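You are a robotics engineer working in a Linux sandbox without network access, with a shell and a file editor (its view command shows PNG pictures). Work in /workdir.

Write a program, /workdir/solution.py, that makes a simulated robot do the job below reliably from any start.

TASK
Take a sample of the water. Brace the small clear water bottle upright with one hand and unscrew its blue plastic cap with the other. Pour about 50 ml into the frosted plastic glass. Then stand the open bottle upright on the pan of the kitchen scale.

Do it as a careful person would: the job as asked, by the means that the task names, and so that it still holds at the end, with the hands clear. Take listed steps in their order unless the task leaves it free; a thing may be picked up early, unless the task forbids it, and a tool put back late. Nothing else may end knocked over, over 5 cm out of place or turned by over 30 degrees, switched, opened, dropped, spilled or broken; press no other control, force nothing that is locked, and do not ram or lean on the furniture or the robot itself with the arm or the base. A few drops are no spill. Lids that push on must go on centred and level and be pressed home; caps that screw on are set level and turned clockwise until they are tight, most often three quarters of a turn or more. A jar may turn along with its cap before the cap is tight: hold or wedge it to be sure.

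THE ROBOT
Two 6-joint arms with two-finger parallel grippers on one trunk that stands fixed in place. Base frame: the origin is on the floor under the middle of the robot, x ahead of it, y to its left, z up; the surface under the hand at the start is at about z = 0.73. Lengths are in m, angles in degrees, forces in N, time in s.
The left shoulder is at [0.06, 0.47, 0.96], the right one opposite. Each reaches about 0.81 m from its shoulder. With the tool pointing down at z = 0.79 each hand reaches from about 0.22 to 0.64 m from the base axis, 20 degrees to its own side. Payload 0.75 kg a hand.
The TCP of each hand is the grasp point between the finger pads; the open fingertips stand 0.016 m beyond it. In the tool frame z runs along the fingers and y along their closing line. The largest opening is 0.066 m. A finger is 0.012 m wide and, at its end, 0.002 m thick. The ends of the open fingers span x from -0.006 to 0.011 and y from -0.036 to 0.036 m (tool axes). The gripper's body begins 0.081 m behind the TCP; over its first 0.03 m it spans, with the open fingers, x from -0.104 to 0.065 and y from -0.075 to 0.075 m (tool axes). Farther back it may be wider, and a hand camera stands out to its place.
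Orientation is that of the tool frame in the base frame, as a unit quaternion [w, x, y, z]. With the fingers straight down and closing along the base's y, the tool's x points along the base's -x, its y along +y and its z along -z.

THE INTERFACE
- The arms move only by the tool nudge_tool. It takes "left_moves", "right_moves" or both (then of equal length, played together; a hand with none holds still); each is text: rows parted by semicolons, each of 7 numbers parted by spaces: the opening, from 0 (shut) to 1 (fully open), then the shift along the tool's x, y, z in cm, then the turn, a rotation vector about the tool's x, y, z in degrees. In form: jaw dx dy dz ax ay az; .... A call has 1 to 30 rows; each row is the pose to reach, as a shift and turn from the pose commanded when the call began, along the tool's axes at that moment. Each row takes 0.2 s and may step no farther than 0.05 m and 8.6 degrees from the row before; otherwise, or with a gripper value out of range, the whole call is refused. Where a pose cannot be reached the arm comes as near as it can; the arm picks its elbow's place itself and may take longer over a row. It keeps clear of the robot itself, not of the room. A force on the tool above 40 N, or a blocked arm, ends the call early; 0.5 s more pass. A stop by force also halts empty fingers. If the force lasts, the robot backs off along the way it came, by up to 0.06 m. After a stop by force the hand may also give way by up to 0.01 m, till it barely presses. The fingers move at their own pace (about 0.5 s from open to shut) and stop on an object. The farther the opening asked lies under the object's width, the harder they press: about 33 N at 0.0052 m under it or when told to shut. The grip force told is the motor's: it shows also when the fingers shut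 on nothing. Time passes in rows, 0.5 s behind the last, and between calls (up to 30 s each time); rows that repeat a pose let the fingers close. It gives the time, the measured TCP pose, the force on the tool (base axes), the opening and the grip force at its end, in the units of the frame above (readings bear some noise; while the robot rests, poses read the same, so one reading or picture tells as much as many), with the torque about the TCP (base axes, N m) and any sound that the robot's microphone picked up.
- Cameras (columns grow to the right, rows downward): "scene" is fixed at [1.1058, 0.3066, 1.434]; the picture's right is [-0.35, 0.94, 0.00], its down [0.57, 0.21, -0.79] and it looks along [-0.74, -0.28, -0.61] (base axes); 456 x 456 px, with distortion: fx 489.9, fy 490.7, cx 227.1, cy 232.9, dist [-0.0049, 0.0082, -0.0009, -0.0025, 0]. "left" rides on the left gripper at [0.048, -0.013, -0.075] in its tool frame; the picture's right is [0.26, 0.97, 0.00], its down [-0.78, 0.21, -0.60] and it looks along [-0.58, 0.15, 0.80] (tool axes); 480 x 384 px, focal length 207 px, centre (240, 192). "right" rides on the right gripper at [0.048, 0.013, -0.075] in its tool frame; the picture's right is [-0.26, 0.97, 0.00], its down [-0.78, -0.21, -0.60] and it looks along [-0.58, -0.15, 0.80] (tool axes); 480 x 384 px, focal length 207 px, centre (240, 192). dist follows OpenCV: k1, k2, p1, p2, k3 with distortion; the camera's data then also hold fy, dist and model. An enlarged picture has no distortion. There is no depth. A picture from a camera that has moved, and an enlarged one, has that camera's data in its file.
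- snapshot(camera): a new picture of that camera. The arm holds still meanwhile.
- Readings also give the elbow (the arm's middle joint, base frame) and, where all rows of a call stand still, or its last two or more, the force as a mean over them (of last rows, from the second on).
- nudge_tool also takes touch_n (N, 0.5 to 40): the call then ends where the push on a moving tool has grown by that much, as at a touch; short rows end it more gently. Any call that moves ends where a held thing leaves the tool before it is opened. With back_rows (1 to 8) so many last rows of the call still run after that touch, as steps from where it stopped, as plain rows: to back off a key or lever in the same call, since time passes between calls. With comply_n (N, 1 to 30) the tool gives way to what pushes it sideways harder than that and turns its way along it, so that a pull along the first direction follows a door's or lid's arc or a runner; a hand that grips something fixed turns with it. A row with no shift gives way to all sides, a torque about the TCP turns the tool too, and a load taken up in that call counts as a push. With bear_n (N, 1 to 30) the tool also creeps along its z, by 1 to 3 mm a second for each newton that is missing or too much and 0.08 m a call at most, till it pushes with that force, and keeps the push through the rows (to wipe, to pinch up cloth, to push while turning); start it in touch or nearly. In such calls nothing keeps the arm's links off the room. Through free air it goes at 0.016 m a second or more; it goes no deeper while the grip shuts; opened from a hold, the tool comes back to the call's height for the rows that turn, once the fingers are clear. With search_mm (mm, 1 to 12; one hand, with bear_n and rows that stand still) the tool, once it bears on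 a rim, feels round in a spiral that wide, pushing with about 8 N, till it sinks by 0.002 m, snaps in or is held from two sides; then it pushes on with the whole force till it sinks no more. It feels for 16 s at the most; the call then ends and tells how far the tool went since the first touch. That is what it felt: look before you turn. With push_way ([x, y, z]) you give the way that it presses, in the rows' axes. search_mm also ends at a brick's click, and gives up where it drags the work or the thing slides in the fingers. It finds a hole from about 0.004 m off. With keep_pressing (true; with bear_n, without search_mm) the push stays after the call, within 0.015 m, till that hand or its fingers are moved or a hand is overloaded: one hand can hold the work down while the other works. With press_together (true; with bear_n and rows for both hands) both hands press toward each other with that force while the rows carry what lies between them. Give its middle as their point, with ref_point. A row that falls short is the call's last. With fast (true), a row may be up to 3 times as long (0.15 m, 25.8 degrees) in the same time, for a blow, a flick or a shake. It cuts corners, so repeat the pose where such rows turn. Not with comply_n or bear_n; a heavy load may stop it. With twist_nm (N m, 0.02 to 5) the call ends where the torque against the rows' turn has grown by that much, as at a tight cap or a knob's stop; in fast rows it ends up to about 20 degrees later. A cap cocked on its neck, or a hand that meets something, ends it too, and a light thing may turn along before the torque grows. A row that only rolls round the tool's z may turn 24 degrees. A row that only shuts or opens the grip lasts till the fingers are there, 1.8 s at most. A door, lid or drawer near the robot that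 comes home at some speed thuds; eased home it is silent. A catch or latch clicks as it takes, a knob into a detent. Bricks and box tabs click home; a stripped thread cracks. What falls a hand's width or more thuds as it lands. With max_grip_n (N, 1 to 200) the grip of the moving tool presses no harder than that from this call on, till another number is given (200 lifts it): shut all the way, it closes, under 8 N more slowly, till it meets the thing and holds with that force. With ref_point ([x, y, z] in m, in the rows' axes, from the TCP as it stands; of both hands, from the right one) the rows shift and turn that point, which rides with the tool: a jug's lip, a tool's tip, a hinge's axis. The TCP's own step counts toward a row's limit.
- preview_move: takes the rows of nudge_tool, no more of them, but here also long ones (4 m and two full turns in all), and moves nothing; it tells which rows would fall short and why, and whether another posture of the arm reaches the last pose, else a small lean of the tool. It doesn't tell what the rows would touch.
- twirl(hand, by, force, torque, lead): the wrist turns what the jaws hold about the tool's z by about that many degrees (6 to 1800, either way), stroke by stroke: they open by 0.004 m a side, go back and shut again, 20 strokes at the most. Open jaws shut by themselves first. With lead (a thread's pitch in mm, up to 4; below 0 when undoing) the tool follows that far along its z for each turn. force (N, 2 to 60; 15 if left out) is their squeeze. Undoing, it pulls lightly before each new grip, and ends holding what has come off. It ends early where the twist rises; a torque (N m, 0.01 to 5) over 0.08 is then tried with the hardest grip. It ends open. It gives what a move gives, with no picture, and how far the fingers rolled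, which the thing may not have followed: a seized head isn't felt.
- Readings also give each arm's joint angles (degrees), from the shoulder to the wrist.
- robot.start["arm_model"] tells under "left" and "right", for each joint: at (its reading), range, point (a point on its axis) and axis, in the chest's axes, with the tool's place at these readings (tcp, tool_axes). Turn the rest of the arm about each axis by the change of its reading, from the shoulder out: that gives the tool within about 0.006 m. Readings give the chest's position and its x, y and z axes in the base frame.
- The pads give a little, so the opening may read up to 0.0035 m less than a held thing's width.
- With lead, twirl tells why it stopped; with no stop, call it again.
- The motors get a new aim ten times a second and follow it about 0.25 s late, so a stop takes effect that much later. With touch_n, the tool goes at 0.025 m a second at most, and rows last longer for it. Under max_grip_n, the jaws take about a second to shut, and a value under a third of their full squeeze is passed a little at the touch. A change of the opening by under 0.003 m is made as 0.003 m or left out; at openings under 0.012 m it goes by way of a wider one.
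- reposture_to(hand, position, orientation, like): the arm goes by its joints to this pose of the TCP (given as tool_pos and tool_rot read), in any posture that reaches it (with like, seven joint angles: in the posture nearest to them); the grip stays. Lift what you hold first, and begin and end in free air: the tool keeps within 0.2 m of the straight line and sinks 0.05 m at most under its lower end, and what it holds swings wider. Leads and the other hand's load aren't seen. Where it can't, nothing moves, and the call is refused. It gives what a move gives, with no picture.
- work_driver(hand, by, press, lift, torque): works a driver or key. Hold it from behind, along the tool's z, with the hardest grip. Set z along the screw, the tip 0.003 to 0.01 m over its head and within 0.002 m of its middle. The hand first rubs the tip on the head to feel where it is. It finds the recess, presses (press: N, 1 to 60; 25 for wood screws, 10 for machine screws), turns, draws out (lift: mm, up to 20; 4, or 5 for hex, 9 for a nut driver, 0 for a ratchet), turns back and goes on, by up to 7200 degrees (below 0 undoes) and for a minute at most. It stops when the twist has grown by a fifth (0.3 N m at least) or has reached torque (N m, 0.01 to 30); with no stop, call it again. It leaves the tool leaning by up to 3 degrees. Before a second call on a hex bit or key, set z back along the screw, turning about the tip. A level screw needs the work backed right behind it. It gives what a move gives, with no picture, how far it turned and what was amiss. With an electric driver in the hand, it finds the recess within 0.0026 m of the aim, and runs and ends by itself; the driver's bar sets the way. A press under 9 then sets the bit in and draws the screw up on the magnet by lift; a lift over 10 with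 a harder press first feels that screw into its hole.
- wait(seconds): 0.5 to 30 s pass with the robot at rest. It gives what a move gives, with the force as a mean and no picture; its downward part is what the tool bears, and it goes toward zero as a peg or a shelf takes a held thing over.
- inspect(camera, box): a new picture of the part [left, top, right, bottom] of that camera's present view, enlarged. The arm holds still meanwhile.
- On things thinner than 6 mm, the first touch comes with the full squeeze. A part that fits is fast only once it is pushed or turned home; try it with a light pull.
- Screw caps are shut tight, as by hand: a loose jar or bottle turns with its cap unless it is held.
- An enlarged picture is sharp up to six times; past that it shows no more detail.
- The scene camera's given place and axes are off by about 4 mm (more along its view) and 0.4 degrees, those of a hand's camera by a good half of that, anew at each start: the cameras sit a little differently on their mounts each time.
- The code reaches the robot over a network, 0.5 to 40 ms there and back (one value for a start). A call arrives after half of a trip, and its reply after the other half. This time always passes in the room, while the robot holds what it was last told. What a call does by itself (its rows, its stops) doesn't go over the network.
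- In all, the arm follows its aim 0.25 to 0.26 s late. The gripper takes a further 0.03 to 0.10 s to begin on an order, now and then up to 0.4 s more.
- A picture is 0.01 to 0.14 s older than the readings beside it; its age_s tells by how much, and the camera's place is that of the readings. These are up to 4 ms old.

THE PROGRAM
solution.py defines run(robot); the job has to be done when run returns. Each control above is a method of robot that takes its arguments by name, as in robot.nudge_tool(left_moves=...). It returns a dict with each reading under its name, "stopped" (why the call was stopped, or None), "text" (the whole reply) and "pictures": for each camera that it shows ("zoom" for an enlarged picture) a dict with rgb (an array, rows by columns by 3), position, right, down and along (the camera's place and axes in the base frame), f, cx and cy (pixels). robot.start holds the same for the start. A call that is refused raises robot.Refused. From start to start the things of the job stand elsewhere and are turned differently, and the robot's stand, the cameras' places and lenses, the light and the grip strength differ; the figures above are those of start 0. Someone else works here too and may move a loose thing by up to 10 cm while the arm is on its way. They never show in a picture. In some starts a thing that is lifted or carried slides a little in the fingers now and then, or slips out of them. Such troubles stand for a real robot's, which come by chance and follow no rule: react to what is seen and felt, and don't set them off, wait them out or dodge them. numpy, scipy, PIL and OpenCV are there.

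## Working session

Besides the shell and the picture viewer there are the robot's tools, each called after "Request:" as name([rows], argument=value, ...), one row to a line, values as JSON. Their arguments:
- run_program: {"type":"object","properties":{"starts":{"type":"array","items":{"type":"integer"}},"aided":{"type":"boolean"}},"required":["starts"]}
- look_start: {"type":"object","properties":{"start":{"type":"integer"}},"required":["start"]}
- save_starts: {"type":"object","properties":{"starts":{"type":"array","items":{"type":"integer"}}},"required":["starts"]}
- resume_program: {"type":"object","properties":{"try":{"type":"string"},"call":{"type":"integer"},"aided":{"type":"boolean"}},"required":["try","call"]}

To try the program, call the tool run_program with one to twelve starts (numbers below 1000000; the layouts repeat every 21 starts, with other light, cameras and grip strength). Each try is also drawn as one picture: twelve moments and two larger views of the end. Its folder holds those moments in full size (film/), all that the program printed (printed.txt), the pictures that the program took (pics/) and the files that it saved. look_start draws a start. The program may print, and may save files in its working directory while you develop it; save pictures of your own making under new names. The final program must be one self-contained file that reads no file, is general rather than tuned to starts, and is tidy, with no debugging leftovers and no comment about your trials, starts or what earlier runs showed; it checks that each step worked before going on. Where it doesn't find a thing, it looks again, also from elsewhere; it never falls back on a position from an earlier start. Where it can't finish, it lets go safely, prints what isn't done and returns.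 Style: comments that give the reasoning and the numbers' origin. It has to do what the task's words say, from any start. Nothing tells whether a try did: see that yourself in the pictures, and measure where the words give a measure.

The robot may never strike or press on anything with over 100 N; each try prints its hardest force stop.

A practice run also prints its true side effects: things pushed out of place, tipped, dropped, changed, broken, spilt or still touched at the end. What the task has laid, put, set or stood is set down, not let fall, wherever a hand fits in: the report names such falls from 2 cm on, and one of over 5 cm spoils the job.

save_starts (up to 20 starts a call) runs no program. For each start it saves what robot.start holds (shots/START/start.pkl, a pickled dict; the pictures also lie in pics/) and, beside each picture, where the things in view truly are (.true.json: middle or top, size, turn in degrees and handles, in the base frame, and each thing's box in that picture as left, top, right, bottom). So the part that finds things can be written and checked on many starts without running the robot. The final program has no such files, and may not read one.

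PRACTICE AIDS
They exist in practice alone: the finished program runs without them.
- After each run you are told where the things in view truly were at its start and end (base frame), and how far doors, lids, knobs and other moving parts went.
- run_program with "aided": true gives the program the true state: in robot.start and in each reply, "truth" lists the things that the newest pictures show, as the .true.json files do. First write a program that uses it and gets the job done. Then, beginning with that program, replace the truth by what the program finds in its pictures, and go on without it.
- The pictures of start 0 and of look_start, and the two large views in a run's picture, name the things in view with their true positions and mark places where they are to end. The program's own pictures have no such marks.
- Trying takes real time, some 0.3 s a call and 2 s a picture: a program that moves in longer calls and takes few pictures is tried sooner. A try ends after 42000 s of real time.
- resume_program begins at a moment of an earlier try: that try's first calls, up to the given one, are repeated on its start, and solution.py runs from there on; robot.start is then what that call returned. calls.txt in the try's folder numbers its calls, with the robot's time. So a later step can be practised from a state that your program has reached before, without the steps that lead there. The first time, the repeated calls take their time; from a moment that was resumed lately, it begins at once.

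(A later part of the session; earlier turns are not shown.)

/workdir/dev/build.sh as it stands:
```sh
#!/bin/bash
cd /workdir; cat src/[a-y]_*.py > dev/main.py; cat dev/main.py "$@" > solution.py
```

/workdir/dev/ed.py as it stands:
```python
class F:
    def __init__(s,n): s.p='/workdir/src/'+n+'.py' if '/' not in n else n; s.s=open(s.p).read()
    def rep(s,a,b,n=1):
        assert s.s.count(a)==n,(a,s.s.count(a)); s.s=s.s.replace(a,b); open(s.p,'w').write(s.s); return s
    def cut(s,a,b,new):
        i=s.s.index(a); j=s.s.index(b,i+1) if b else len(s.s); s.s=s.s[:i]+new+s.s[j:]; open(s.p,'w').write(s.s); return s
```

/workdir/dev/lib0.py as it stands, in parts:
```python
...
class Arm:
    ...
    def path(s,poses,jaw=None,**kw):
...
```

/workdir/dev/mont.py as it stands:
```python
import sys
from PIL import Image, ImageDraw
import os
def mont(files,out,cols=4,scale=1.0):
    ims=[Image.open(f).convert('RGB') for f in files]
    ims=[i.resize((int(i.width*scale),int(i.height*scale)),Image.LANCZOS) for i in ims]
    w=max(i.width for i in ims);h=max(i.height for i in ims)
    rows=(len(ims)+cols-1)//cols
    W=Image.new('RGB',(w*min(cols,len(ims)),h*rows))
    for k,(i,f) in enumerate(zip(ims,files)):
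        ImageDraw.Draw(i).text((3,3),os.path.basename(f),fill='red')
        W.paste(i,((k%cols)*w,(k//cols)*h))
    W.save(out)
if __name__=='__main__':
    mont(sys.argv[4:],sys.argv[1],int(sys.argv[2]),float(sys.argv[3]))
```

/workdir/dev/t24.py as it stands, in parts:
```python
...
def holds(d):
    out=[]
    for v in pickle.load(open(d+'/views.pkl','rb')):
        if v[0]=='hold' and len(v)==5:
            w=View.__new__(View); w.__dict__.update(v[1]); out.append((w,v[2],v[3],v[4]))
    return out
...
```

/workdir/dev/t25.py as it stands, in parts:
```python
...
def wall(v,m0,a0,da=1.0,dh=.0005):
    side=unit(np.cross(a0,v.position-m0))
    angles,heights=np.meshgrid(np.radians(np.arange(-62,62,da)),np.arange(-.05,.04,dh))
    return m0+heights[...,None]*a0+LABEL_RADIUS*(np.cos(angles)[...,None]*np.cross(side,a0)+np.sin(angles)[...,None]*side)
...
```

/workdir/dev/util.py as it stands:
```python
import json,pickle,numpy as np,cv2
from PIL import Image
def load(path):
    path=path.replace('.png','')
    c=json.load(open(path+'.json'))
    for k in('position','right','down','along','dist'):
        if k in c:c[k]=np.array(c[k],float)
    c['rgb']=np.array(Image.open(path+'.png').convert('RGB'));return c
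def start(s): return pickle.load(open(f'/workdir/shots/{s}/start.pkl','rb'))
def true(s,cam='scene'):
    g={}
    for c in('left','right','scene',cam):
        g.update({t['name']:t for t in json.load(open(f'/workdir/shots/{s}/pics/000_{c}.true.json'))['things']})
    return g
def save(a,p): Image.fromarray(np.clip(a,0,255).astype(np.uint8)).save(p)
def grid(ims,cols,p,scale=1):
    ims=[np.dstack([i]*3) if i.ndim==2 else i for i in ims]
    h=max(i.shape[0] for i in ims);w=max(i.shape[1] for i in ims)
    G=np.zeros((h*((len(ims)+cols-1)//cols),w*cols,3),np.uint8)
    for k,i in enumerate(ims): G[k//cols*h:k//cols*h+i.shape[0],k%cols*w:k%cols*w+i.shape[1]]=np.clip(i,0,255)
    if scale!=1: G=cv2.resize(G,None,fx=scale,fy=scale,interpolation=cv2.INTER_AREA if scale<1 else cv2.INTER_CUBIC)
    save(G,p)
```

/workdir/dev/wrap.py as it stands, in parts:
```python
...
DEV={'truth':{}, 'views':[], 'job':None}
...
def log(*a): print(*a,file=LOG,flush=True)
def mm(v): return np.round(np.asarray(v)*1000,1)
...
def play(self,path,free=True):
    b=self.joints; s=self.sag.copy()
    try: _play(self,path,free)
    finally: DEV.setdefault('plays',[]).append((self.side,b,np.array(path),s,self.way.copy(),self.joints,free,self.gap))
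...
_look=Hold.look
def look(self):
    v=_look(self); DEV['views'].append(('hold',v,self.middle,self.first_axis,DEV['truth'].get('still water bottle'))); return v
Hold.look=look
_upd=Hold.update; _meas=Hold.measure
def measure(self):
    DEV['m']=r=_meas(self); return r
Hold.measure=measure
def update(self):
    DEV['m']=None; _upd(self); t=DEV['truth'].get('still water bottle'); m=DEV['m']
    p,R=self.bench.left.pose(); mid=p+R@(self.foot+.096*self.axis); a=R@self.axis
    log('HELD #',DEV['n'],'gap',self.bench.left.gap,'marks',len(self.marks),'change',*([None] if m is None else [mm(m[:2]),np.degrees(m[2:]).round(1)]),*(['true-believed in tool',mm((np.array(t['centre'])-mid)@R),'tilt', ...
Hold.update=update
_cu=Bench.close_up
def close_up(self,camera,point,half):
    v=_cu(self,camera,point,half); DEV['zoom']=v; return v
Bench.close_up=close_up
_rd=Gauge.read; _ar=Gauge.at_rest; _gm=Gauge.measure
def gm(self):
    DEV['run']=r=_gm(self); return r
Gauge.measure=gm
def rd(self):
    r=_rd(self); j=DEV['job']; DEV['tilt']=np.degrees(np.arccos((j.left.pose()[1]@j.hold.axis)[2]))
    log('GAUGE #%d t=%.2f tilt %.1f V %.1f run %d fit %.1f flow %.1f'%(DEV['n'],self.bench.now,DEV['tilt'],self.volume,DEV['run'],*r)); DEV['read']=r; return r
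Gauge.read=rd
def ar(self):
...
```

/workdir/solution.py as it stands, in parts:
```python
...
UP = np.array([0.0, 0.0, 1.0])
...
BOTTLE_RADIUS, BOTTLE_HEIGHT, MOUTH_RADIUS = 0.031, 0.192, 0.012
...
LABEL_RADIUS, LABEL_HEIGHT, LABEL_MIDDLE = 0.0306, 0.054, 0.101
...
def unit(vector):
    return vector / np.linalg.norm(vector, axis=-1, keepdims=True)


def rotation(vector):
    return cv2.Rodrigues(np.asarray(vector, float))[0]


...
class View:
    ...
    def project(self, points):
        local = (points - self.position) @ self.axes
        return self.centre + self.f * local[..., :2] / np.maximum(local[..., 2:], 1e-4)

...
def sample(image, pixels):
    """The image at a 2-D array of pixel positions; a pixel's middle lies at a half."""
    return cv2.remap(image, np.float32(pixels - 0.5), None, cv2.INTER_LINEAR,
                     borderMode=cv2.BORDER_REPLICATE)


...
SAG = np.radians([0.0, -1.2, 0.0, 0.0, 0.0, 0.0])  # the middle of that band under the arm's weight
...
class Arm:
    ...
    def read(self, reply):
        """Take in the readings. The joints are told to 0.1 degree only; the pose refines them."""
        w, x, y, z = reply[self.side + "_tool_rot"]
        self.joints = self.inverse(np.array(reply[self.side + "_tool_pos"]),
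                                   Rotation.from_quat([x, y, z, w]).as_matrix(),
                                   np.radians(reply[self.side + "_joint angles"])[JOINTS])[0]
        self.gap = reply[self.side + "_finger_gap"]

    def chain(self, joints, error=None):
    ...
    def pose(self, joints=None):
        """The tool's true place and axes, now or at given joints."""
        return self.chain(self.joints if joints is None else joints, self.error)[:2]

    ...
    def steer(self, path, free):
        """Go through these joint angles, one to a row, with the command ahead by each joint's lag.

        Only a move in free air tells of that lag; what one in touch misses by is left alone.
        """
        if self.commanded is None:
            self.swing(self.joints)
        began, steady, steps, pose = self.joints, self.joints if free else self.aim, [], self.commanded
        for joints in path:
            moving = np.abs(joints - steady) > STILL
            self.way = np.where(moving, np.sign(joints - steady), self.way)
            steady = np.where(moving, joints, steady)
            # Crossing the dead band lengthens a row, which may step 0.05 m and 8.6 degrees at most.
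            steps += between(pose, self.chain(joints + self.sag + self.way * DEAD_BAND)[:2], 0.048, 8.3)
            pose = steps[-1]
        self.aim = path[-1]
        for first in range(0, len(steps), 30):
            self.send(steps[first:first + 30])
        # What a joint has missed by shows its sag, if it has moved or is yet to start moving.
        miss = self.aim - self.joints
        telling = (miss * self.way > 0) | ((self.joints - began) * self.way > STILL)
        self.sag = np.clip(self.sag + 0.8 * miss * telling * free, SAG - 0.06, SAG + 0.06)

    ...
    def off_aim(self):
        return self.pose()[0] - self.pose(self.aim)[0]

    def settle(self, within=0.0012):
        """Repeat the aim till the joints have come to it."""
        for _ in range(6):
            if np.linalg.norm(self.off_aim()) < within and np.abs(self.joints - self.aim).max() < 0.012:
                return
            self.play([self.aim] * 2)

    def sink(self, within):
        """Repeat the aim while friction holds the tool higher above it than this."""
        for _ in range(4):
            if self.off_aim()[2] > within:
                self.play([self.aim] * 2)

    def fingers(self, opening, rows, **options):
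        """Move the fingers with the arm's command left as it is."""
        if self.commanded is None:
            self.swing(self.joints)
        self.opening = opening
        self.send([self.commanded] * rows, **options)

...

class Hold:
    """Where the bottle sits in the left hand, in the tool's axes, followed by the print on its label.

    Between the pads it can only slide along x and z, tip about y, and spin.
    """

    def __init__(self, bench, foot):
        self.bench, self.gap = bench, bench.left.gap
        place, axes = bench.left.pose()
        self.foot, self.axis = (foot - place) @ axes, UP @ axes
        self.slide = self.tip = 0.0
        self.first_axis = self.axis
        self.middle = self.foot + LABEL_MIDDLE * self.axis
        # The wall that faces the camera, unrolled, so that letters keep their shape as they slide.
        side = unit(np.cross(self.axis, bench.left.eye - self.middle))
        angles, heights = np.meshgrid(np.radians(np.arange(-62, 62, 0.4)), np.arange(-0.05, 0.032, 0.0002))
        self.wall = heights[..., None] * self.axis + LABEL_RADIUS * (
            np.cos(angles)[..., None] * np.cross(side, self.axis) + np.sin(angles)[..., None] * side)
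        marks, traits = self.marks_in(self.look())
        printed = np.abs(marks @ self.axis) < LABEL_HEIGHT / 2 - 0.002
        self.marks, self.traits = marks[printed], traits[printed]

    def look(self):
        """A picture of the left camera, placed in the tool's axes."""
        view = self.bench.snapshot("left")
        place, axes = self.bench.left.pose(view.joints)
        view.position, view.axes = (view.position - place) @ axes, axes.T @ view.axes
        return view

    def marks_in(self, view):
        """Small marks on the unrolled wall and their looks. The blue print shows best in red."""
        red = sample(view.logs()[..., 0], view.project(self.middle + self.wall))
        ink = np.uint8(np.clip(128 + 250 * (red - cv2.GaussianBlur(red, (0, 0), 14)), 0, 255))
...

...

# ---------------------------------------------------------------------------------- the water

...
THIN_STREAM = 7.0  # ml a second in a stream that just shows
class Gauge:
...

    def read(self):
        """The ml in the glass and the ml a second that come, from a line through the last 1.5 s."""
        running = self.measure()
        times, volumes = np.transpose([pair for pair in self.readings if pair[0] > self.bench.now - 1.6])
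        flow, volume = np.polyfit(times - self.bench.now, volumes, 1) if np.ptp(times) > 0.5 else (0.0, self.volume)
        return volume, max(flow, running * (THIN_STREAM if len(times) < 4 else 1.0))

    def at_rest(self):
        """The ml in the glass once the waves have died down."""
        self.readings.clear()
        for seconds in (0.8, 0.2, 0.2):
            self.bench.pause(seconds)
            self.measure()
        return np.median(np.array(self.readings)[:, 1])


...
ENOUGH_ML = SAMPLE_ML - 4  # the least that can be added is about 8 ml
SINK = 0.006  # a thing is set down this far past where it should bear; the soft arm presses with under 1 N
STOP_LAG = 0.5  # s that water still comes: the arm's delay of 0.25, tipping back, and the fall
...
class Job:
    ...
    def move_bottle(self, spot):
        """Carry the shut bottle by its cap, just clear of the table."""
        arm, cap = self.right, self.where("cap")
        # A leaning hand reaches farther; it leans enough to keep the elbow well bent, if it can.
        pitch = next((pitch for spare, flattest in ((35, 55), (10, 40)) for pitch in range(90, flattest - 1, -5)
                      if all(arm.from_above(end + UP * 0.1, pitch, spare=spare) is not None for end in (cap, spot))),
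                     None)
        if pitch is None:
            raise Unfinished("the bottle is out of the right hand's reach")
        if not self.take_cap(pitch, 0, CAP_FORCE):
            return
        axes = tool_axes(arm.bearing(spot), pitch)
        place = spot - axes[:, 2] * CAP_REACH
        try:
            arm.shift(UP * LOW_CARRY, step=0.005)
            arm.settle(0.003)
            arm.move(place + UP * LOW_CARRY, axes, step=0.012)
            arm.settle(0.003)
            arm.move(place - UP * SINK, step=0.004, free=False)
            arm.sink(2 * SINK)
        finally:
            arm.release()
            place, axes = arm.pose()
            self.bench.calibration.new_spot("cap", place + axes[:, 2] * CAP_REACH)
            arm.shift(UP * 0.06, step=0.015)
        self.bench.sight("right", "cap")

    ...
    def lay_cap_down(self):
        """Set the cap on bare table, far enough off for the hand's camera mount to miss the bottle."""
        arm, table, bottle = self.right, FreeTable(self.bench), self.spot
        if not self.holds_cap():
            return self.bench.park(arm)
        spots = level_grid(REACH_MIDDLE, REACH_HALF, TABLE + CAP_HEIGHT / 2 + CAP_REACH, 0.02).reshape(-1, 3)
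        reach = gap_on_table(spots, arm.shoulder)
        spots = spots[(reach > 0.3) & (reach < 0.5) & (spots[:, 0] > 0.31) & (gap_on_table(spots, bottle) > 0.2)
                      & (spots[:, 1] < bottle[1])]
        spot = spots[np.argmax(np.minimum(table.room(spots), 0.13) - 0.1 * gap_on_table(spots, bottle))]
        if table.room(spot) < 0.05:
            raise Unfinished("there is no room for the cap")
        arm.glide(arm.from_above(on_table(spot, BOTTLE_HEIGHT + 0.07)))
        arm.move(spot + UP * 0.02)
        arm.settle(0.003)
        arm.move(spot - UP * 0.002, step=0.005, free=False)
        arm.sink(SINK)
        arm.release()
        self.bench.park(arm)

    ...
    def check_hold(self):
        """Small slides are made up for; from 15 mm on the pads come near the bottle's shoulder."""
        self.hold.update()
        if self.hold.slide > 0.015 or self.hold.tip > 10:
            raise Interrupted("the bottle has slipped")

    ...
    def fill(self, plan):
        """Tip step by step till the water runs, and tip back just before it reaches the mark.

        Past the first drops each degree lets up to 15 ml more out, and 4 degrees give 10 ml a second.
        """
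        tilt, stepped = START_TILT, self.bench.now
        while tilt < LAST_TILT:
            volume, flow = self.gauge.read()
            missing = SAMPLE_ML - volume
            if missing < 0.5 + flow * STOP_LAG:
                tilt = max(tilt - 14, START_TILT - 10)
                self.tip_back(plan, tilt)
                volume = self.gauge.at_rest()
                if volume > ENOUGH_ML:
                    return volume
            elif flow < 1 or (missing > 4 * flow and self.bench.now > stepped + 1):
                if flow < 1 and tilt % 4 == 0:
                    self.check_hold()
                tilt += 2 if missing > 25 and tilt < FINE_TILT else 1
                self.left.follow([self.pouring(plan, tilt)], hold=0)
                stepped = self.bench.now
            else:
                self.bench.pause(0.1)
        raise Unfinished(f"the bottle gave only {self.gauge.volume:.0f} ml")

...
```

```bash
cd /workdir && cat > /tmp/e2.py <<'E'
import sys; sys.path.insert(0,'dev')
from ed import F
F('f_water').cut('class Hold:','    def look(self):\n        """A picture of the left','''class Hold:
    """Where the bottle sits in the left hand, in the tool's axes, followed by the print on its label.

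    Between the pads it can only slide along x and z, tip about y, and spin.
    """

    HEIGHTS = np.arange(-0.05, 0.04, 0.0002)  # from the label's middle, as far as the camera shows

    def __init__(self, bench, foot):
        self.bench, self.gap, self.firm = bench, bench.left.gap, True
        place, axes = bench.left.pose()
        self.foot, self.axis = (foot - place) @ axes, UP @ axes
        self.first_axis, self.middle = self.axis, self.foot + LABEL_MIDDLE * self.axis
        # The wall that faces the camera, unrolled, so that letters keep their shape as they slide.
        side = unit(np.cross(self.axis, bench.left.eye - self.middle))
        angles = np.radians(np.arange(-62, 62, 0.4))[:, None]
        self.wall = self.HEIGHTS[:, None, None] * self.axis + LABEL_RADIUS * (
            np.cos(angles) * np.cross(side, self.axis) + np.sin(angles) * side)
        view = self.look()
        marks, traits = self.marks_in(view)
        printed = np.abs(marks @ self.axis) < LABEL_HEIGHT / 2 - 0.002
        self.marks, self.traits, self.band = marks[printed], traits[printed], self.band_in(view)

''').rep('''    def measure(self):
        """Slide along x and z, tip and spin since the grip; None if too few marks are found again."""
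        view = self.look()
''','''    def band_in(self, view):
        """The height of the middle of the label's teal band, which shows on its plain side too."""
        logs = sample(view.logs(), view.project(self.middle + self.wall[:, 80:-80]))  # the middle 60 degrees
        teal = np.percentile(logs[..., 1] - logs[..., 0], 75, axis=1)  # between the glints
        teal = np.minimum(teal, np.percentile(teal, 72))  # the letters are bluer still
        run = np.cumsum(teal - (teal.max() + np.median(teal[-25:])) / 2)  # against the clear shoulder above it
        top = np.argmax(run - np.minimum.accumulate(run))
        return (self.HEIGHTS[top] + self.HEIGHTS[np.argmin(run[:top + 1])]) / 2

    def measure(self, view):
        """Slide along x and z, tip and spin since the grip; None if too few marks are found again."""
''').cut('    def update(self):','# ---------------------------------------------------------------------------------- the water','''    def update(self):
        """Look at the seat. Small slides leave it firm; from 15 mm on the pads come near the shoulder."""
        gap, view = self.bench.left.gap, self.look()
        sunk, change = self.band - self.band_in(view), self.measure(view)
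        if gap < self.gap - 0.004:
            # The pads have come onto the shoulder, which begins 30 mm above them, or onto the neck.
            change, self.firm = [np.interp(gap, (2 * MOUTH_RADIUS, self.gap), (0.06, 0.025)), 0.0, 0.0], False
        elif change is not None and abs(change[0] - 0.023 * change[2] - sunk) < 0.007:
            # The band bears the marks out; being on the near wall, it also sinks by 23 mm a radian of tip.
            self.firm = np.hypot(*change[:2]) < 0.015 and abs(change[2]) < np.radians(10)
        else:
            change, self.firm = [sunk, 0.0, 0.0], abs(sunk) < 0.006  # it might be a tip, which the band cannot tell
        self.axis = rotation([0, change[2], 0]) @ self.first_axis
        self.foot = self.middle + [change[0], 0, change[1]] - LABEL_MIDDLE * self.axis


''').cut('    def read(self):','    def at_rest','''    def read(self):
        """The ml in the glass and the ml a second that come; medians over 1.6 s pass over waves and glints."""
        running, now = self.measure(), self.bench.now
        recent = [reading for reading in self.readings if reading[0] > now - 1.6]
        flow = np.median([(late[1] - early[1]) / (late[0] - early[0]) for early, late in
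                          itertools.combinations(recent, 2) if late[0] > early[0] + 0.4] or [0.0])
        volume = np.median([volume + flow * (now - taken) for taken, volume in recent[-3:]])
        return volume, max(flow, running * (THIN_STREAM if len(recent) < 4 else 1.0))

''')
F('c_arm').rep('''STILL =''','''SAG_RANGE = np.radians([[-1.5, -4.6, -2.5, -1.5, -1.5, -1.5], [1.5, 0.0, 1.0, 1.5, 1.5, 1.5]])  # from empty to loaded
STILL =''').rep("SAG - 0.06, SAG + 0.06)","*SAG_RANGE)").rep('''        self.gap = reply[self.side + "_finger_gap"]
''','''        self.gap, self.force = reply[self.side + "_finger_gap"], reply[self.side + "_contact_force"]
''').cut('    def sink(self','    def fingers','''    def sink(self):
        """Press on while friction holds the tool well above its aim; going down, that reads as 12 N at most."""
        for _ in range(4):
            if self.off_aim()[2] > 0.012 and self.force[2] < 12:
                self.play([self.aim] * 2)

''')
F('g_job').rep("arm.sink(2 * SINK)","arm.sink()",2).rep("arm.sink(SINK)","arm.sink()").rep("the soft arm presses with under 1 N","the soft arm then presses with a few N"
).rep('''        """Small slides are made up for; from 15 mm on the pads come near the bottle's shoulder."""
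        self.hold.update()
        if self.hold.slide > 0.015 or self.hold.tip > 10:
''','''        self.hold.update()
        if not self.hold.firm:
''').rep("if missing < 0.5 + flow * STOP_LAG:","if missing < 2 + flow * STOP_LAG:  # running water reads about 2 ml low"
).rep('''        for _ in range(4):
            if self.hold is None''','''        for _ in range(6):
            if self.hold is None''')
F('dev/wrap.py').rep('''def measure(self):
    DEV['m']=r=_meas(self); return r
''','''def measure(self,view):
    DEV['m']=r=_meas(self,view); DEV['sunk']=self.band-self.band_in(view); return r
''').rep("""'marks',len(self.marks),""","""'marks',len(self.marks),'band',mm(DEV['sunk']),'firm' if self.firm else 'SLIPPED',""")
open('dev/hard.py','w').write("\nBODY_FORCE=33\n")
E
python3 /tmp/e2.py && dev/build.sh dev/wrap.py dev/hard.py && python3 -c "import ast;ast.parse(open('solution.py').read())" && cat > dev/t27.py <<'E'
import sys,glob,re; sys.path.insert(0,'dev')
from t24 import *
class O: pass
for d in sorted(glob.glob('runs/02[12]_start*')):
    prev=None; res=[]
    for v,m0,a0,t in holds(d):
        if prev is None or not np.allclose(prev,m0):
            b=O(); b.left=O(); b.left.gap=.052; b.left.eye=v.position
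            ax=Rotation.align_vectors([UP],[a0])[0].as_matrix(); b.left.pose=lambda:(np.zeros(3),ax)
            Hold.look=lambda s:cur; cur=v; h=Hold(b,ax@(m0-LABEL_MIDDLE*a0)); f0=h.foot; res.append('\n REF'); prev=m0; continue
        cur=v; h.update(); c=h.foot+LABEL_MIDDLE*h.axis-h.middle
        res.append('%.0f/%.0f%s'%(c[0]*1000,np.degrees(np.arcsin(np.cross(a0,h.axis)[1])),'' if h.firm else '!'))
    print(d,' '.join(res))
E
python3 dev/t27.py
```

```text
runs/021_start0 
 REF 0/1 0/1 0/0 0/1 0/0 0/0 0/0 0/0 0/0 0/0 -0/0 0/0 0/0 0/0 0/0 0/0 0/0 0/0
runs/021_start1 
 REF 1/1 0/0 0/0 1/0 2/-2 4/-6 4/-6 3/-7 4/-7 4/-6 4/-7 3/-7 4/-6 4/-6 4/-6 4/-6 4/-6 3/-7 4/-6
runs/021_start26 
 REF 0/1 -0/-1 0/-3 0/-3
runs/021_start7 
 REF 0/1 -0/-1 
 REF 0/0 -0/-1 
 REF 0/0 -0/-2 
 REF 0/0 4/-3
runs/022_start1 
 REF -0/-0 -1/-2 -1/-2 -0/-3 -0/-3 -0/-3 -0/-3 -0/-3 -0/-3 -0/-3 -0/-3 -0/-3 -0/-3 -0/-3 -0/-3 -0/-3 -0/-3 0/-3
runs/022_start2 
 REF -0/0 29/-1! 28/-3! 
 REF 0/0 31/0! 34/0! 35/0! 35/0! 34/0! 35/0! 35/0! 35/0! 35/0! 35/0! 35/0! 35/0! 35/0! 35/0! 35/0! 28/0!
runs/022_start26 
 REF 1/2 0/-1 1/0 1/-0 0/-0 0/-1 0/-0 0/-1 1/0 0/-0 0/-0 0/-0 1/-0 0/-0 0/-0 0/-0 1/-0
runs/022_start7 
 REF 0/0 0/-1 0/-2 14/-6 14/-7 14/-6 14/-7 14/-7 14/-7 14/-7 14/-6 14/-7 14/-6 14/-6 14/-7 14/-7 14/-7
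```

Request:
run_program(starts=[2,3], aided=true)

```text
start 2: the program ran to its end; ended at 275 s after 275 calls; force stops 1, the hardest at 40 N; side effects: none; picture: runs/023_start2/film.png
truly, at the start (base frame, m): still water bottle middle [0.403, 0.024, 0.826], turned 120.0 degrees; frosted plastic glass middle [0.393, 0.204, 0.763], turned 175.0 degrees; kitchen scale pan top [0.61, 0.118, 0.748], turned 0.0 degrees; bottle cap middle [0.403, 0.024, 0.918], turned 120.0 degrees; wooden cube middle [0.555, 0.345, 0.75], turned -78.0 degrees
truly, at the end (base frame, m): still water bottle middle [0.609, 0.115, 0.844], turned 158.0 degrees; frosted plastic glass middle [0.393, 0.204, 0.763], turned 175.0 degrees; kitchen scale pan top [0.61, 0.118, 0.748], turned 0.0 degrees; plastic spoon middle [0.267, -0.446, 0.785], turned -149.0 degrees; large plastic mug middle [0.251, -0.44, 0.773], turned 120.0 degrees; kitchen scale middle [0.61, 0.1, 0.739], turned 0.0 degrees; steel nail middle [0.307, -0.664, 0.835], turned -97.0 degrees; bottle cap middle [0.33, -0.271, 0.738], turned -88.0 degrees; steel nail middle [0.303, -0.708, 0.835], turned -97.0 degrees; kitchen scale tare button middle [0.665, 0.014, 0.749], slid to -0.0 (shut 0.0, open 0.002); measuring tape hook middle [0.46, -0.669, 0.747], slid to -0.0 (shut 0.0, open 0.045); tape measure middle [0.501, -0.679, 0.747], turned -143.0 degrees; funnel middle [0.85, 0.15, 0.792], turned -70.0 degrees; polystyrene foam block middle [0.299, -0.752, 0.776], turned -97.0 degrees; steel nail middle [0.29, -0.8, 0.835], turned -97.0 degrees
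truly, parts that move: measuring tape hook slides from 0 (shut) to 45 (open) mm: -0 at the start, -0 to -0 on the way, -0 at the end; tape lock slider slides from 0 (shut) to 7 (open) mm: 0 at the start, 0 to 0 on the way, 0 at the end; kitchen scale tare button slides from 0 (shut) to 2 (open) mm: -0 at the start, -0 to -0 on the way, -0 at the end
trying again: the right arm stopped: stopped in row 8 (right hand): the held thing left the tool; the commanded pose is now the measured one
trying again: the right arm stopped: stopped in row 1 (right hand): the force on the tool passed its limit at 40 N (the readings are from after the stop); the commanded pose is now the measured one
poured 54 ml
done

start 3: the program ran to its end; ended at 274 s after 279 calls; force stops 0; side effects: none; picture: runs/023_start3/film.png
truly, at the start (base frame, m): still water bottle middle [0.563, -0.117, 0.826], turned 83.0 degrees; frosted plastic glass middle [0.376, 0.169, 0.763], turned -99.0 degrees; kitchen scale pan top [0.61, 0.118, 0.748], turned 0.0 degrees; steel nail middle [0.303, -0.707, 0.835], turned -97.0 degrees; steel nail middle [0.295, -0.753, 0.835], turned -97.0 degrees; steel nail middle [0.308, -0.663, 0.835], turned -97.0 degrees; steel nail middle [0.291, -0.8, 0.835], turned -97.0 degrees; steel nail middle [0.285, -0.847, 0.835], turned -97.0 degrees; polystyrene foam block middle [0.3, -0.752, 0.776], turned -97.0 degrees; tape lock slider middle [0.469, -0.697, 0.747], slid to 0.0 (shut 0.0, open 0.007); tape measure middle [0.501, -0.678, 0.747], turned -143.0 degrees; bottle cap middle [0.563, -0.117, 0.918], turned 83.0 degrees; wrist strap middle [0.543, -0.75, 0.736]; yellow tape marker middle [0.509, -0.872, 0.73], turned -101.0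 degrees; large plastic mug middle [0.251, -0.439, 0.773], turned 120.0 degrees
truly, at the end (base frame, m): still water bottle middle [0.609, 0.12, 0.844], turned 133.0 degrees; frosted plastic glass middle [0.376, 0.169, 0.763], turned -99.0 degrees; kitchen scale pan top [0.61, 0.118, 0.748], turned 0.0 degrees; steel nail middle [0.308, -0.663, 0.835], turned -97.0 degrees; steel nail middle [0.303, -0.707, 0.835], turned -97.0 degrees; steel nail middle [0.295, -0.753, 0.835], turned -97.0 degrees; steel nail middle [0.291, -0.8, 0.835], turned -97.0 degrees; polystyrene foam block middle [0.3, -0.752, 0.776], turned -97.0 degrees; kitchen scale middle [0.61, 0.1, 0.739], turned 0.0 degrees; wooden cube middle [0.555, 0.345, 0.75], turned -78.0 degrees; wooden cube middle [0.68, 0.262, 0.75], turned -82.0 degrees; plastic spoon middle [0.267, -0.446, 0.785], turned -149.0 degrees; large plastic mug middle [0.251, -0.439, 0.773], turned 120.0 degrees; tape lock slider middle [0.469, -0.697, 0.747], slid to 0.0 (shut 0.0, open 0.007); wooden cube middle [0.585, 0.405, 0.75], turned -63.0 degrees; kitchen scale tare button middle [0.665, 0.014, 0.749], slid to -0.0 (shut 0.0, open 0.002)
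truly, parts that move: tape lock slider slides from 0 (shut) to 7 (open) mm: 0 at the start, 0 to 0 on the way, 0 at the end; kitchen scale tare button slides from 0 (shut) to 2 (open) mm: -0 at the start, -0 to -0 on the way, -0 at the end; measuring tape hook slides from 0 (shut) to 45 (open) mm: -0 at the start, -0 to -0 on the way, -0 at the end
trying again: the glass has moved
poured 53 ml
done
```

```bash
cd /workdir && grep -v "stops so far" runs/023_start2/log.txt | grep -B14 -A12 "RAISE" | grep -vE "sight scene|GAUGE" | cut -c1-220 | head -64; grep HELD runs/023_start2/log.txt | cut -c1-150 | sed -n '1,5p;$p'
```

```text
#57 t=59.1 sight right cap True  miss 0.6 err [-0.   0.8 -0. ]
#58 t=60.8   r.move at [400.  24. 967.] off [-0.8  2.9  2.8] dq [ 0.1  0.2 -0.9  0.4  0.5 -0.2] sag [ 0.  -1.3  0.  -0.3 -0.4  0.2] gap 0.066 F [0.3, 0.2, 5.0] q [55. 33. 63. -0. 59. -0.]
#59 t=61.7   r.settle at [402.  22. 964.] off [1.2 0.7 0.6] dq [ 0.1  0.2 -0.4 -0.7  0.1  0.4] sag [ 0.  -1.4  0.3  0.2 -0.5 -0.1] gap 0.066 F [11.6, 15.6, 2.1] q [55. 33. 63. -1. 59.  0.]
#60 t=61.8 sight right cap True  miss 0.2 err [-0.1  0.6  0. ]
#61 t=63.3   r.move at [399.  20. 925.] off [-1.  -0.7 -2.6] dq [-0.   0.   0.4  0.3 -0.2 -0.4] sag [ 0.1 -1.4  0.  -0.  -0.3  0.2] gap 0.066 F [2.9, 4.9, 6.3] q [55. 35. 69. -0. 52. -1.]
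#67 t=68.8   r.settle at [399.  19. 926.] off [-1.1 -1.9 -1.4] dq [-0.  -0.2  0.5 -0.1  0.   0. ] sag [-0.  -1.7 -0.5  0.1 -0.2 -0. ] gap 0.066 F [5.6, 8.5, -4.5] q [55. 34. 69. -1. 52. -0.]
#68 t=68.9 sight right cap True  miss 0.2 err [-0.1  0.6 -0. ]
#69 t=69.8   r.move at [402.  21. 931.] off [ 1.3 -0.1  3.2] dq [-0.  -0.2 -0.2 -0.2  0.1  0.1] sag [-0.  -1.5 -0.4  0.3 -0.2 -0. ] gap 0.066 F [-11.7, -17.9, -3.4] q [55. 34. 68. -1. 52. -0.]
#70 t=70.7   r.settle at [399.  21. 928.] off [-1.1 -0.2  0.1] dq [-0.  -0.1  0.1  0.4  0.2  0.3] sag [-0.  -1.5 -0.4 -0.  -0.2 -0.2] gap 0.066 F [1.7, 1.4, 5.2] q [55. 34. 68. -0. 52.  0.]
#71 t=74.0   r.grip at [399.  20. 927.] off [-1.  -0.9 -1.4] dq [-0.  -0.1  0.5  0.3 -0.2  0. ] sag [-0.  -1.5 -0.4 -0.  -0.2 -0.2] gap 0.0294 F [-1.3, -0.2, 4.0] q [55. 34. 69. -0. 52. -0.]
#71 t=74.0 << take_cap True bottle [0.403, 0.024, 0.826] 120.0 0 @ 74.0
#72 t=75.3   r.move at [401.  20. 936.] off [ 0.6 -1.1 -5.2] dq [-0.   0.5 -0.1 -0.3  0.2  0.2] sag [-0.  -1.9 -0.4  0.2 -0.4 -0.4] gap 0.0294 F [-5.0, -6.8, -10.5] q [55. 34. 67. -1. 55.  0.]
#75 t=78.1   r.settle at [400.  20. 940.] off [-0.2 -0.7 -1.5] dq [-0.   0.1  0.1 -0.   0.2 -0. ] sag [-0.  -2.7 -0.3  0.1 -0.4 -0.3] gap 0.0291 F [12.8, 17.9, -5.7] q [55. 34. 67. -1. 55. -0.]
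   TEXT 76 ['stopped in row 8 (right hand): the held thing left the tool; the commanded pose is now the measured one']
   RAISE move the right arm stopped: stopped in row 8 (right hand): the held thing left the tool; the commanded pose is now the measured one
#77 t=81.7   r.swing at [393. -56. 956.] off [ 0.1 -0.   2.7] dq [-0.  -0.3  0.1 -0.  -0.1 -0. ] sag [-0.  -2.7 -0.3  0.1 -0.4 -0.3] gap 0.0 F [6.6, 8.9, -2.2] q [51. 19. 89. -1. 45. -4.]
#78 t=83.6   r.release at [394. -56. 958.] off [1.  0.1 4.8] dq [ 0.1 -0.5  0.1 -0.5 -0.3  0.4] sag [-0.  -2.7 -0.3  0.1 -0.4 -0.3] gap 0.0657 F [4.4, 5.1, -3.9] q [51. 19. 89. -1. 45. -4.]
#79 t=85.3   r.move at [ 391.  -56. 1026.] off [-2.   0.  12.9] dq [ 0.  -1.2 -0.3  0.5  0.4 -0.7] sag [-0.  -1.7 -0.  -0.3 -0.7  0.3] gap 0.0657 F [-1.9, -1.2, -8.9] q [51. 16. 81. -0. 56. -5.]
   RAISE move_bottle the right arm stopped: stopped in row 8 (right hand): the held thing left the tool; the commanded pose is now the measured one
#80 t=88.8   r.glide at [ 355. -418. 1055.] off [-0.3 -0.3  5.3] dq [ 0.2 -1.2  0.2 -0.4 -0.6  0.3] sag [-0.2 -0.8 -0.2  0.1 -0.2  0.1] gap 0.0657 F [13.7, 3.4, 4.7] q [ 10. -12. 105.  -1.  86.   0.]
#80 t=88.8 >> grip_bottle -67.10397460692789
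#81 t=91.7   l.swing at [ 444.  217. 1068.] off [1.1 1.5 7.6] dq [-0.2 -0.7 -0.5  0.4  0.7 -0.2] sag [ 0.  -0.7 -0.5  0.1  0.1 -0.1] gap 0.066 F [0.2, 0.5, 6.3] q [ 34.  -9. 133.  -2. -26.   2.]
#82 t=93.6   l.glide at [ 347.   73. 1033.] off [ 2.2  0.5 -2.3] dq [-0.3  0.3 -0.2 -0.4  0.1  0.2] sag [ 0.3 -0.9 -0.4  0.4 -0.  -0.2] gap 0.066 F [-7.9, 9.2, 1.2] q [ 47.   1. 128. -41. -36.  32.]
#83 t=95.3   l.move at [345.  72. 954.] off [ 0.6 -0.7 -1.2] dq [ 0.1  0.2 -0.2  0.2  0.3  0.1] sag [ 0.2 -1.1 -0.2  0.3 -0.3 -0.3] gap 0.066 F [2.1, -1.2, 7.6] q [ 47.  14. 132. -30. -50.  18.]
#85 t=95.5 sight left cap True  miss 0.0 err [-5.2  8.5 -0.2]
#86 t=97.0   l.release at [345.  72. 954.] off [ 0.3 -0.6 -1.6] dq [ 0.2  0.2 -0.1  0.4  0.2 -0. ] sag [ 0.2 -1.1 -0.2  0.3 -0.3 -0.3] gap 0.066 F [1.4, 0.2, 6.1] q [ 47.  14. 132. -30. -50.  18.]
#87 t=98.6   l.move at [ 344.   74. 1033.] off [-0.7  0.7 -1.9] dq [ 0.1  0.1  0.5  1.2 -0.3 -1.4] sag [ 0.1 -1.1 -0.6 -0.7 -0.   0.8] gap 0.066 F [2.4, 0.4, -9.6] q [ 47.   1. 129. -39. -37.  30.]
#87 t=98.6 << grip_bottle None bottle [0.4, -0.017, 0.826] 123.0 0 @ 98.6
#87 t=98.6 >> locate cap (<<run_path>.Arm object at 0x7f554a13d090>,)
--
#145 t=165.4 sight right cap True  miss 0.9 err [2.1 3.7 0.8]
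#146 t=166.3   r.move at [400. -74. 931.] off [-0.4  0.7  1. ] dq [ 0.1 -0.  -0.2 -0.   0.1  0.1] sag [-0.1 -1.3 -0.4  0.2  0.1 -0. ] gap 0.066 F [-15.1, -16.3, -4.1] q [ 49.  36.  61.  -1.  83. 160.]
#147 t=167.2   r.settle at [400. -74. 930.] off [-0.1  0.4  0.5] dq [-0.1  0.  -0.1  0.3  0.1 -0.1] sag [-0.  -1.3 -0.3 -0.   0.   0.1] gap 0.066 F [-3.8, -2.4, 2.3] q [ 49.  36.  62.  -0.  83. 160.]
#148 t=170.5   r.grip at [400. -74. 929.] off [-0.7  0.8 -0.5] dq [-0.1  0.1 -0.   0.6 -0.1 -0.4] sag [-0.  -1.3 -0.3 -0.   0.   0.1] gap 0.0294 F [-6.2, -4.7, 1.3] q [ 49.  36.  62.  -0.  83. 160.]
#148 t=170.5 << take_cap True bottle [0.399, -0.078, 0.826] 126.0 0 @ 170.5
#151 t=182.0   r.move at [400. -75. 948.] off [ 0.4 -0.7  1.9] dq [-0.2 -0.  -0.3  0.3  0.4  0.1] sag [-0.  -1.3 -0.3 -0.   0.   0.1] gap 0.0291 F [-5.3, -7.4, -8.3] q [  49.   35.   59.   -1.   86. -160.]
#152 t=183.7   r.move at [401. -75. 995.] off [ 0.5 -0.4 -1.2] dq [-0.   0.2 -0.2 -0.2  0.2 -0.1] sag [-0.  -1.5 -0.1  0.1 -0.1  0.1] gap 0.0291 F [-16.9, -21.2, -8.7] q [  49.   36.   50.   -1.   95. -160.]
#152 t=183.7 << unscrew None bottle [0.399, -0.078, 0.826] 126.0 0 @ 183.7
#152 t=183.7 >> lay_cap_down
#153 t=189.1   r.glide at [ 329. -269.  996.] off [-0.7  1.4  3.5] dq [ 0.1 -0.5 -0.1  0.2  0.  -0.1] sag [-0.1 -1.1 -0.  -0.  -0.1  0.2] gap 0.0291 F [11.8, 10.9, 3.9] q [ 37.  -3. 107.  -1.  77.  -0.]
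#154 t=191.6   r.move at [ 331. -272.  770.] off [ 1.3 -1.9  1.4] dq [-0.2 -0.2 -0.  -0.5  0.3  0.9] sag [ 0.1 -0.9 -0.   0.3 -0.4 -0.5] gap 0.0291 F [2.6, 3.0, 5.1] q [ 36.  22. 124.  -1.  35.   1.]
#155 t=192.5   r.settle at [ 330. -270.  768.] off [-0.5  0.4 -1.2] dq [-0.1  0.1  0.2  0.5 -0.4 -0.5] sag [ 0.1 -1.  -0.1 -0.1 -0.  -0.1] gap 0.0291 F [2.7, 2.1, 4.7] q [ 36.  22. 124.  -0.  34.  -0.]
#156 t=194.2   r.move at [ 329. -270.  749.] off [-1.2 -0.2  2.3] dq [-0.  -0.5  0.2  0.4  0.4 -0.5] sag [ 0.1 -1.  -0.1 -0.1 -0.  -0.1] gap 0.0291 F [-3.4, -3.3, 17.9] q [ 36.  25. 124.  -0.  31.  -1.]
#156 t=194.2   r.sink at [ 329. -270.  749.] off [-1.2 -0.2  2.3] dq [-0.  -0.5  0.2  0.4  0.4 -0.5] sag [ 0.1 -1.  -0.1 -0.1 -0.  -0.1] gap 0.0291 F [-3.4, -3.3, 17.9] q [ 36.  25. 124.  -0.  31.  -1.]
   RAISE release the right arm stopped: stopped in row 1 (right hand): the force on the tool passed its limit at 40 N (the readings are from after the stop); the commanded pose is now the measured one
   RAISE lay_cap_down the right arm stopped: stopped in row 1 (right hand): the force on the tool passed its limit at 40 N (the readings are from after the stop); the commanded pose is now the measured one
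#157 t=195.1 >> lay_cap_down
#158 t=195.8   r.swing at [ 328. -269.  747.] off [ 0.9 -0.6  0. ] dq [-0.2 -0.   0.  -0.1 -0.1 -0.6] sag [ 0.1 -1.  -0.1 -0.1 -0.  -0.1] gap 0.0528 F [-1.3, -1.8, -1.0] q [ 37.  26. 124.  -0.  31.  -1.]
#159 t=198.9   r.move at [ 326. -270. 1032.] off [-0.6 -1.4  1.7] dq [ 0.  -0.3  0.  -0.2  0.3 -0.2] sag [ 0.1 -0.8 -0.2  0.1 -0.2  0.1] gap 0.0657 F [-1.1, -0.9, -9.3] q [ 37.  -5. 101.  -1.  84.   0.]
#160 t=201.4   r.glide at [ 355. -418. 1051.] off [-0.5  0.4  0.8] dq [ 0.1 -0.3  0.1  0.  -0.1 -0. ] sag [ 0.  -0.6 -0.3  0.1 -0.1  0.1] gap 0.0657 F [13.3, 4.1, 4.3] q [ 10. -11. 104.  -1.  87.  -0.]
#160 t=201.4 << lay_cap_down None bottle [0.399, -0.079, 0.826] 126.0 0 @ 201.4
#160 t=201.4 >> pour
#160 t=201.4 >> lift
HELD # 161 gap 0.0498 marks 392 band -0.3 firm change [-0.   0.5] [ 0.7 -0.2] true-believed in tool [-0.1 -0.7 -0.9] tilt 0 believed 0.6
#162 t=202.6   l.move at [400. -81. 855.] off [-1.6  2.2 -8.3] dq [ 0.   0.6  0.4  0.3 -0.2 -0.3] sag [ 0.  -1.7 -0.5 -0.1 -0.2  0.1] gap 0.0498 F [8.7, -12.2, -16.3] q [ 55.  47.  93. -23. -44.  16.]
#163 t=203.5   l.settle at [399. -84. 860.] off [-1.8 -0.5 -2.7] dq [ 0.1  0.2 -0.  -0.5  0.   0.3] sag [ 0.  -1.9 -0.5  0.3 -0.2 -0.1] gap 0.0498 F [-0.1, 1.7, -12.7] q [ 55.  47.  93. -24. -44.  16.]
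HELD # 164 gap 0.0498 marks 392 band -0.2 firm change [-0.2  0.3] [ 0.4 -0.1] true-believed in tool [-0.3 -0.5 -1.2] tilt 1 believed 0.0
#165 t=205.3   l.move at [400. -84. 931.] off [ 0.8 -0.1 -1.8] dq [ 0.   0.4 -0.   0.9 -0.5 -0.9] sag [ 0.  -2.2 -0.5 -0.5  0.2  0.6] gap 0.0498 F [9.7, -13.2, -14.2] q [ 55.  38.  94. -28. -37.  21.]
HELD # 161 gap 0.0498 marks 392 band -0.3 firm change [-0.   0.5] [ 0.7 -0.2] true-believed in tool [-0.1 -0.7 -0.9] tilt 0 believed 0.6
HELD # 164 gap 0.0498 marks 392 band -0.2 firm change [-0.2  0.3] [ 0.4 -0.1] true-believed in tool [-0.3 -0.5 -1.2] tilt 1 believed 0.0
HELD # 167 gap 0.0498 marks 392 band -0.2 firm change [-0.2  0.2] [ 0.3 -0.1] true-believed in tool [ 0.5 -0.4 -1.1] tilt 0 believed 0.3
HELD # 174 gap 0.048 marks 392 band -1.3 firm change [ 4.3 -4.4] [-1.  -0.9] true-believed in tool [-1.8  0.7  1.4] tilt 6 believed 2.6
HELD # 179 gap 0.0483 marks 392 band -1.4 firm change None true-believed in tool [ 4.9  1.  -2.1] tilt 40 believed 39.7
HELD # 263 gap 0.0477 marks 392 band -1.9 firm change None true-believed in tool [ 7.1 -1.2 -5.1] tilt 6 believed 0.4
```

```bash
cd /workdir && grep -E "glass|RAISE|plan_pour|REST" runs/023_start3/log.txt | cut -c1-200; grep HELD runs/023_start3/log.txt | cut -c1-150 | sed -n '1,5p;$p'; grep REST runs/023_start2/log.txt
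```

```text
#2 t=0.3 sight scene glass True NEW miss 0.5 err [-8.3  0.7 -0.1]
#15 t=12.8 sight scene glass True  miss 0.1 err [-12.5   7.1  -0.1]
#16 t=12.9 sight left glass True  miss 0.2 err [-10.   -4.3   0.5]
#25 t=19.5 sight scene glass True  miss 0.7 err [-3.6 -2.8  0.3]
#26 t=19.6 sight left glass True  miss 0.3 err [-3.9 -3.3  0.4]
#31 t=24.7 sight scene glass True  miss 0.8 err [-3.8 -3.9  0.4]
#32 t=24.8 sight left glass True  miss 0.4 err [-3.7 -3.6  0.4]
#38 t=36.5 sight scene glass True  miss 0.7 err [-2.4 -3.4  0.3]
#39 t=36.6 sight right glass True  miss 0.2 err [-2.3 -3.6  0.3]
#48 t=49.6 sight scene glass True  miss 0.8 err [-1.2 -3.4  0.3]
#49 t=49.7 sight right glass True  miss 0.4 err [-1.2 -3.3  0.3]
#76 t=95.1 >> locate glass (<<run_path>.Arm object at 0x7fd78b7f9090>,)
#77 t=95.2 sight scene glass True  miss 0.8 err [-0.1 -2.   0.4]
#81 t=101.8 sight scene glass True  miss 0.7 err [-0.2 -1.8  0.4]
#132 t=177.5 sight scene glass True NEW miss 0.2 err [-22.2 -16.7   0. ]
#132 t=177.5 >> plan_pour
#132 t=177.6 << plan_pour (Plan(toward=np.float64(-137.23310487644827), azimuth=np.float64(-59.23310487644827), floor=0.033), array([ 1.0847,  0.6212,  0.9345,  0.033 ,  1.614 , -0.0056])) bottle [0.3
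#137 t=191.3 sight right glass True NEW miss 0.2 err [ 0.3 -1.5 -0.1]
   RAISE pour the glass has moved
#142 t=200.7 sight scene glass True  miss 0.7 err [ 0.3 -1.2 -0. ]
#142 t=200.7 >> plan_pour
#142 t=200.8 << plan_pour (Plan(toward=np.float64(-133.6839191439752), azimuth=np.float64(-55.683919143975196), floor=0.033), array([ 1.0658,  0.6293,  0.8986,  0.0382,  1.4678, -0.0053])) bottle [0.4
#148 t=211.5 sight right glass True  miss 0.2 err [ 0.3 -0.8 -0. ]
REST 53.3 [53.3 53.3 53.3] after [47.2  6.7] lag 0.91 tilt 85.9
HELD # 125 gap 0.0485 marks 585 band -0.2 firm change [-0.5  0.6] [ 0.1 -0.5] true-believed in tool [ 0.6  0.6 -3.2] tilt 0 believed 0.3
HELD # 129 gap 0.0485 marks 585 band 0.1 firm change [-0.8  0.5] [-1.4 -0.5] true-believed in tool [ 1.  -0.4 -3.5] tilt 1 believed 1.5
HELD # 131 gap 0.0485 marks 585 band 0.2 firm change [-0.9  0.5] [-1.6 -0.5] true-believed in tool [ 2.2 -0.8 -2.5] tilt 1 believed 0.4
HELD # 141 gap 0.0485 marks 585 band 0.5 firm change [-0.8  0.6] [-1.4 -0.5] true-believed in tool [ 0.9 -1.6 -3.2] tilt 1 believed 1.6
HELD # 149 gap 0.0485 marks 585 band 0.5 firm change [-0.7  1. ] [-0.7 -0.6] true-believed in tool [ 0.6 -0.9 -4.1] tilt 1 believed 0.6
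HELD # 270 gap 0.0485 marks 585 band 0.3 firm change [-0.7  0.9] [-0.9 -0.5] true-believed in tool [ 1.1  1.4 -3.5] tilt 1 believed 0.9
REST 54.2 [53.3 55.1 54.2] after [40.1 28.6] lag 0.49 tilt 84.7
```

```bash
cd /workdir && cat > dev/g.sh <<'E'
#!/bin/bash
for d in "$@"; do echo == $d; grep -E "GAUGE|REST" $d/log.txt | awk '{ if($1=="GAUGE" && $7==0 && $9==0){last=$3" "$5; next} if(last!=""){printf "[dry %s] ",last; last=""} printf "%s | ", ($1=="GAUGE"? substr($3,5)" "$5" V"$7" r"$9" f"$11" q"$13 : $0)} END{print ""}'; done
E
chmod +x dev/g.sh; dev/g.sh runs/023_start2 runs/023_start3; grep -n "inspect" runs/023_start2/calls.txt | tail -16 | head -3; ls runs/023_start2/pics/*zoom.png | tail -18 | tr '\n' ' '; python3 dev/mont.py /tmp/m1.png 5 0.7 $(ls runs/023_start2/pics/*zoom.png | tail -17 | head -15)
```

```text
== runs/023_start2
[dry t=241.14 84.5] 1.94 84.7 V11.7 r0 f12.0 q7.9 | 2.08 84.7 V10.2 r1 f12.3 q12.4 | 2.22 84.7 V14.8 r1 f15.6 q13.8 | 2.36 84.7 V17.2 r0 f17.5 q13.8 | 2.50 84.7 V21.2 r1 f19.7 q14.2 | 2.64 84.7 V19.5 r1 f21.6 q13.9 | 2.78 84.7 V35.6 r1 f27.8 q21.5 | 2.92 84.7 V39.0 r1 f40.1 q28.6 | REST 54.2 [53.3 55.1 54.2] after [40.1 28.6] lag 0.49 tilt 84.7 | 
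== runs/023_start3
[dry t=233.94 82.1] 4.64 83.0 V0.0 r1 f0.0 q7.0 | 4.78 83.0 V0.0 r1 f0.0 q7.0 | 4.92 83.0 V4.7 r0 f0.0 q0.0 | 5.64 83.9 V0.0 r1 f0.0 q1.0 | 5.78 83.9 V3.1 r1 f3.1 q1.0 | 5.92 83.9 V10.9 r1 f3.7 q2.8 | 6.06 83.9 V7.0 r1 f7.2 q3.1 | 6.20 83.9 V10.2 r1 f10.4 q5.3 | 6.34 83.9 V10.9 r1 f11.2 q5.3 | 6.48 83.9 V10.9 r1 f13.4 q13.2 | 6.62 83.9 V10.9 r1 f12.8 q10.8 | 6.76 83.9 V12.5 r1 f12.8 q9.2 | 7.34 85.2 V15.6 r1 f15.3 q4.6 | 7.48 85.2 V22.0 r1 f17.5 q6.7 | 7.62 85.2 V21.2 r1 f21.5 q7.9 | 7.76 85.2 V22.0 r1 f22.9 q9.3 | 7.90 85.2 V22.9 r1 f23.7 q9.4 | 8.04 85.2 V24.6 r1 f24.9 q9.4 | 8.19 85.2 V25.4 r1 f26.0 q9.2 | 8.32 85.2 V24.6 r1 f26.8 q8.0 | 8.46 85.2 V29.7 r1 f27.9 q8.0 | 8.60 85.2 V29.7 r1 f30.1 q9.2 | 8.75 85.2 V31.4 r1 f31.7 q9.4 | 8.89 85.2 V31.4 r1 f32.7 q9.2 | 9.03 85.2 V31.4 r1 f33.1 q8.6 | 9.17 85.2 V30.5 r1 f33.0 q8.0 | 9.31 85.2 V32.2 r1 f32.4 q7.4 | 9.46 85.2 V35.6 r1 f33.5 q7.1 | 9.60 85.2 V38.1 r1 f37.1 q7.8 | 9.74 85.2 V39.0 r1 f39.3 q8.1 | 9.89 85.2 V38.1 r1 f40.4 q7.4 | 0.03 85.2 V36.4 r1 f39.2 q6.3 | 0.17 85.2 V37.3 r1 f37.6 q6.1 | 0.31 85.2 V39.8 r1 f38.5 q6.3 | 0.45 85.2 V37.3 r1 f38.9 q5.2 | 0.60 85.2 V37.3 r1 f37.9 q3.2 | 0.74 85.2 V45.2 r1 f38.3 q3.2 | 0.88 85.2 V39.0 r1 f39.1 q2.4 | 1.14 85.9 V46.1 r1 f46.2 q2.4 | 1.28 85.9 V45.2 r1 f45.4 q4.7 | 1.42 85.9 V47.0 r1 f47.2 q6.7 | REST 53.3 [53.3 53.3 53.3] after [47.2  6.7] lag 0.91 tilt 85.9 | 
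237:237 239.7 s inspect
239:239 240.4 s inspect
241:241 241.1 s inspect
runs/023_start2/pics/259_zoom.png runs/023_start2/pics/262_zoom.png runs/023_start2/pics/265_zoom.png runs/023_start2/pics/267_zoom.png runs/023_start2/pics/269_zoom.png runs/023_start2/pics/272_zoom.png runs/023_start2/pics/273_zoom.png runs/023_start2/pics/274_zoom.png runs/023_start2/pics/275_zoom.png runs/023_start2/pics/276_zoom.png runs/023_start2/pics/277_zoom.png runs/023_start2/pics/278_zoom.png runs/023_start2/pics/279_zoom.png runs/023_start2/pics/281_zoom.png runs/023_start2/pics/282_zoom.png runs/023_start2/pics/283_zoom.png runs/023_start2/pics/290_zoom.png runs/023_start2/pics/293_zoom.png 
```

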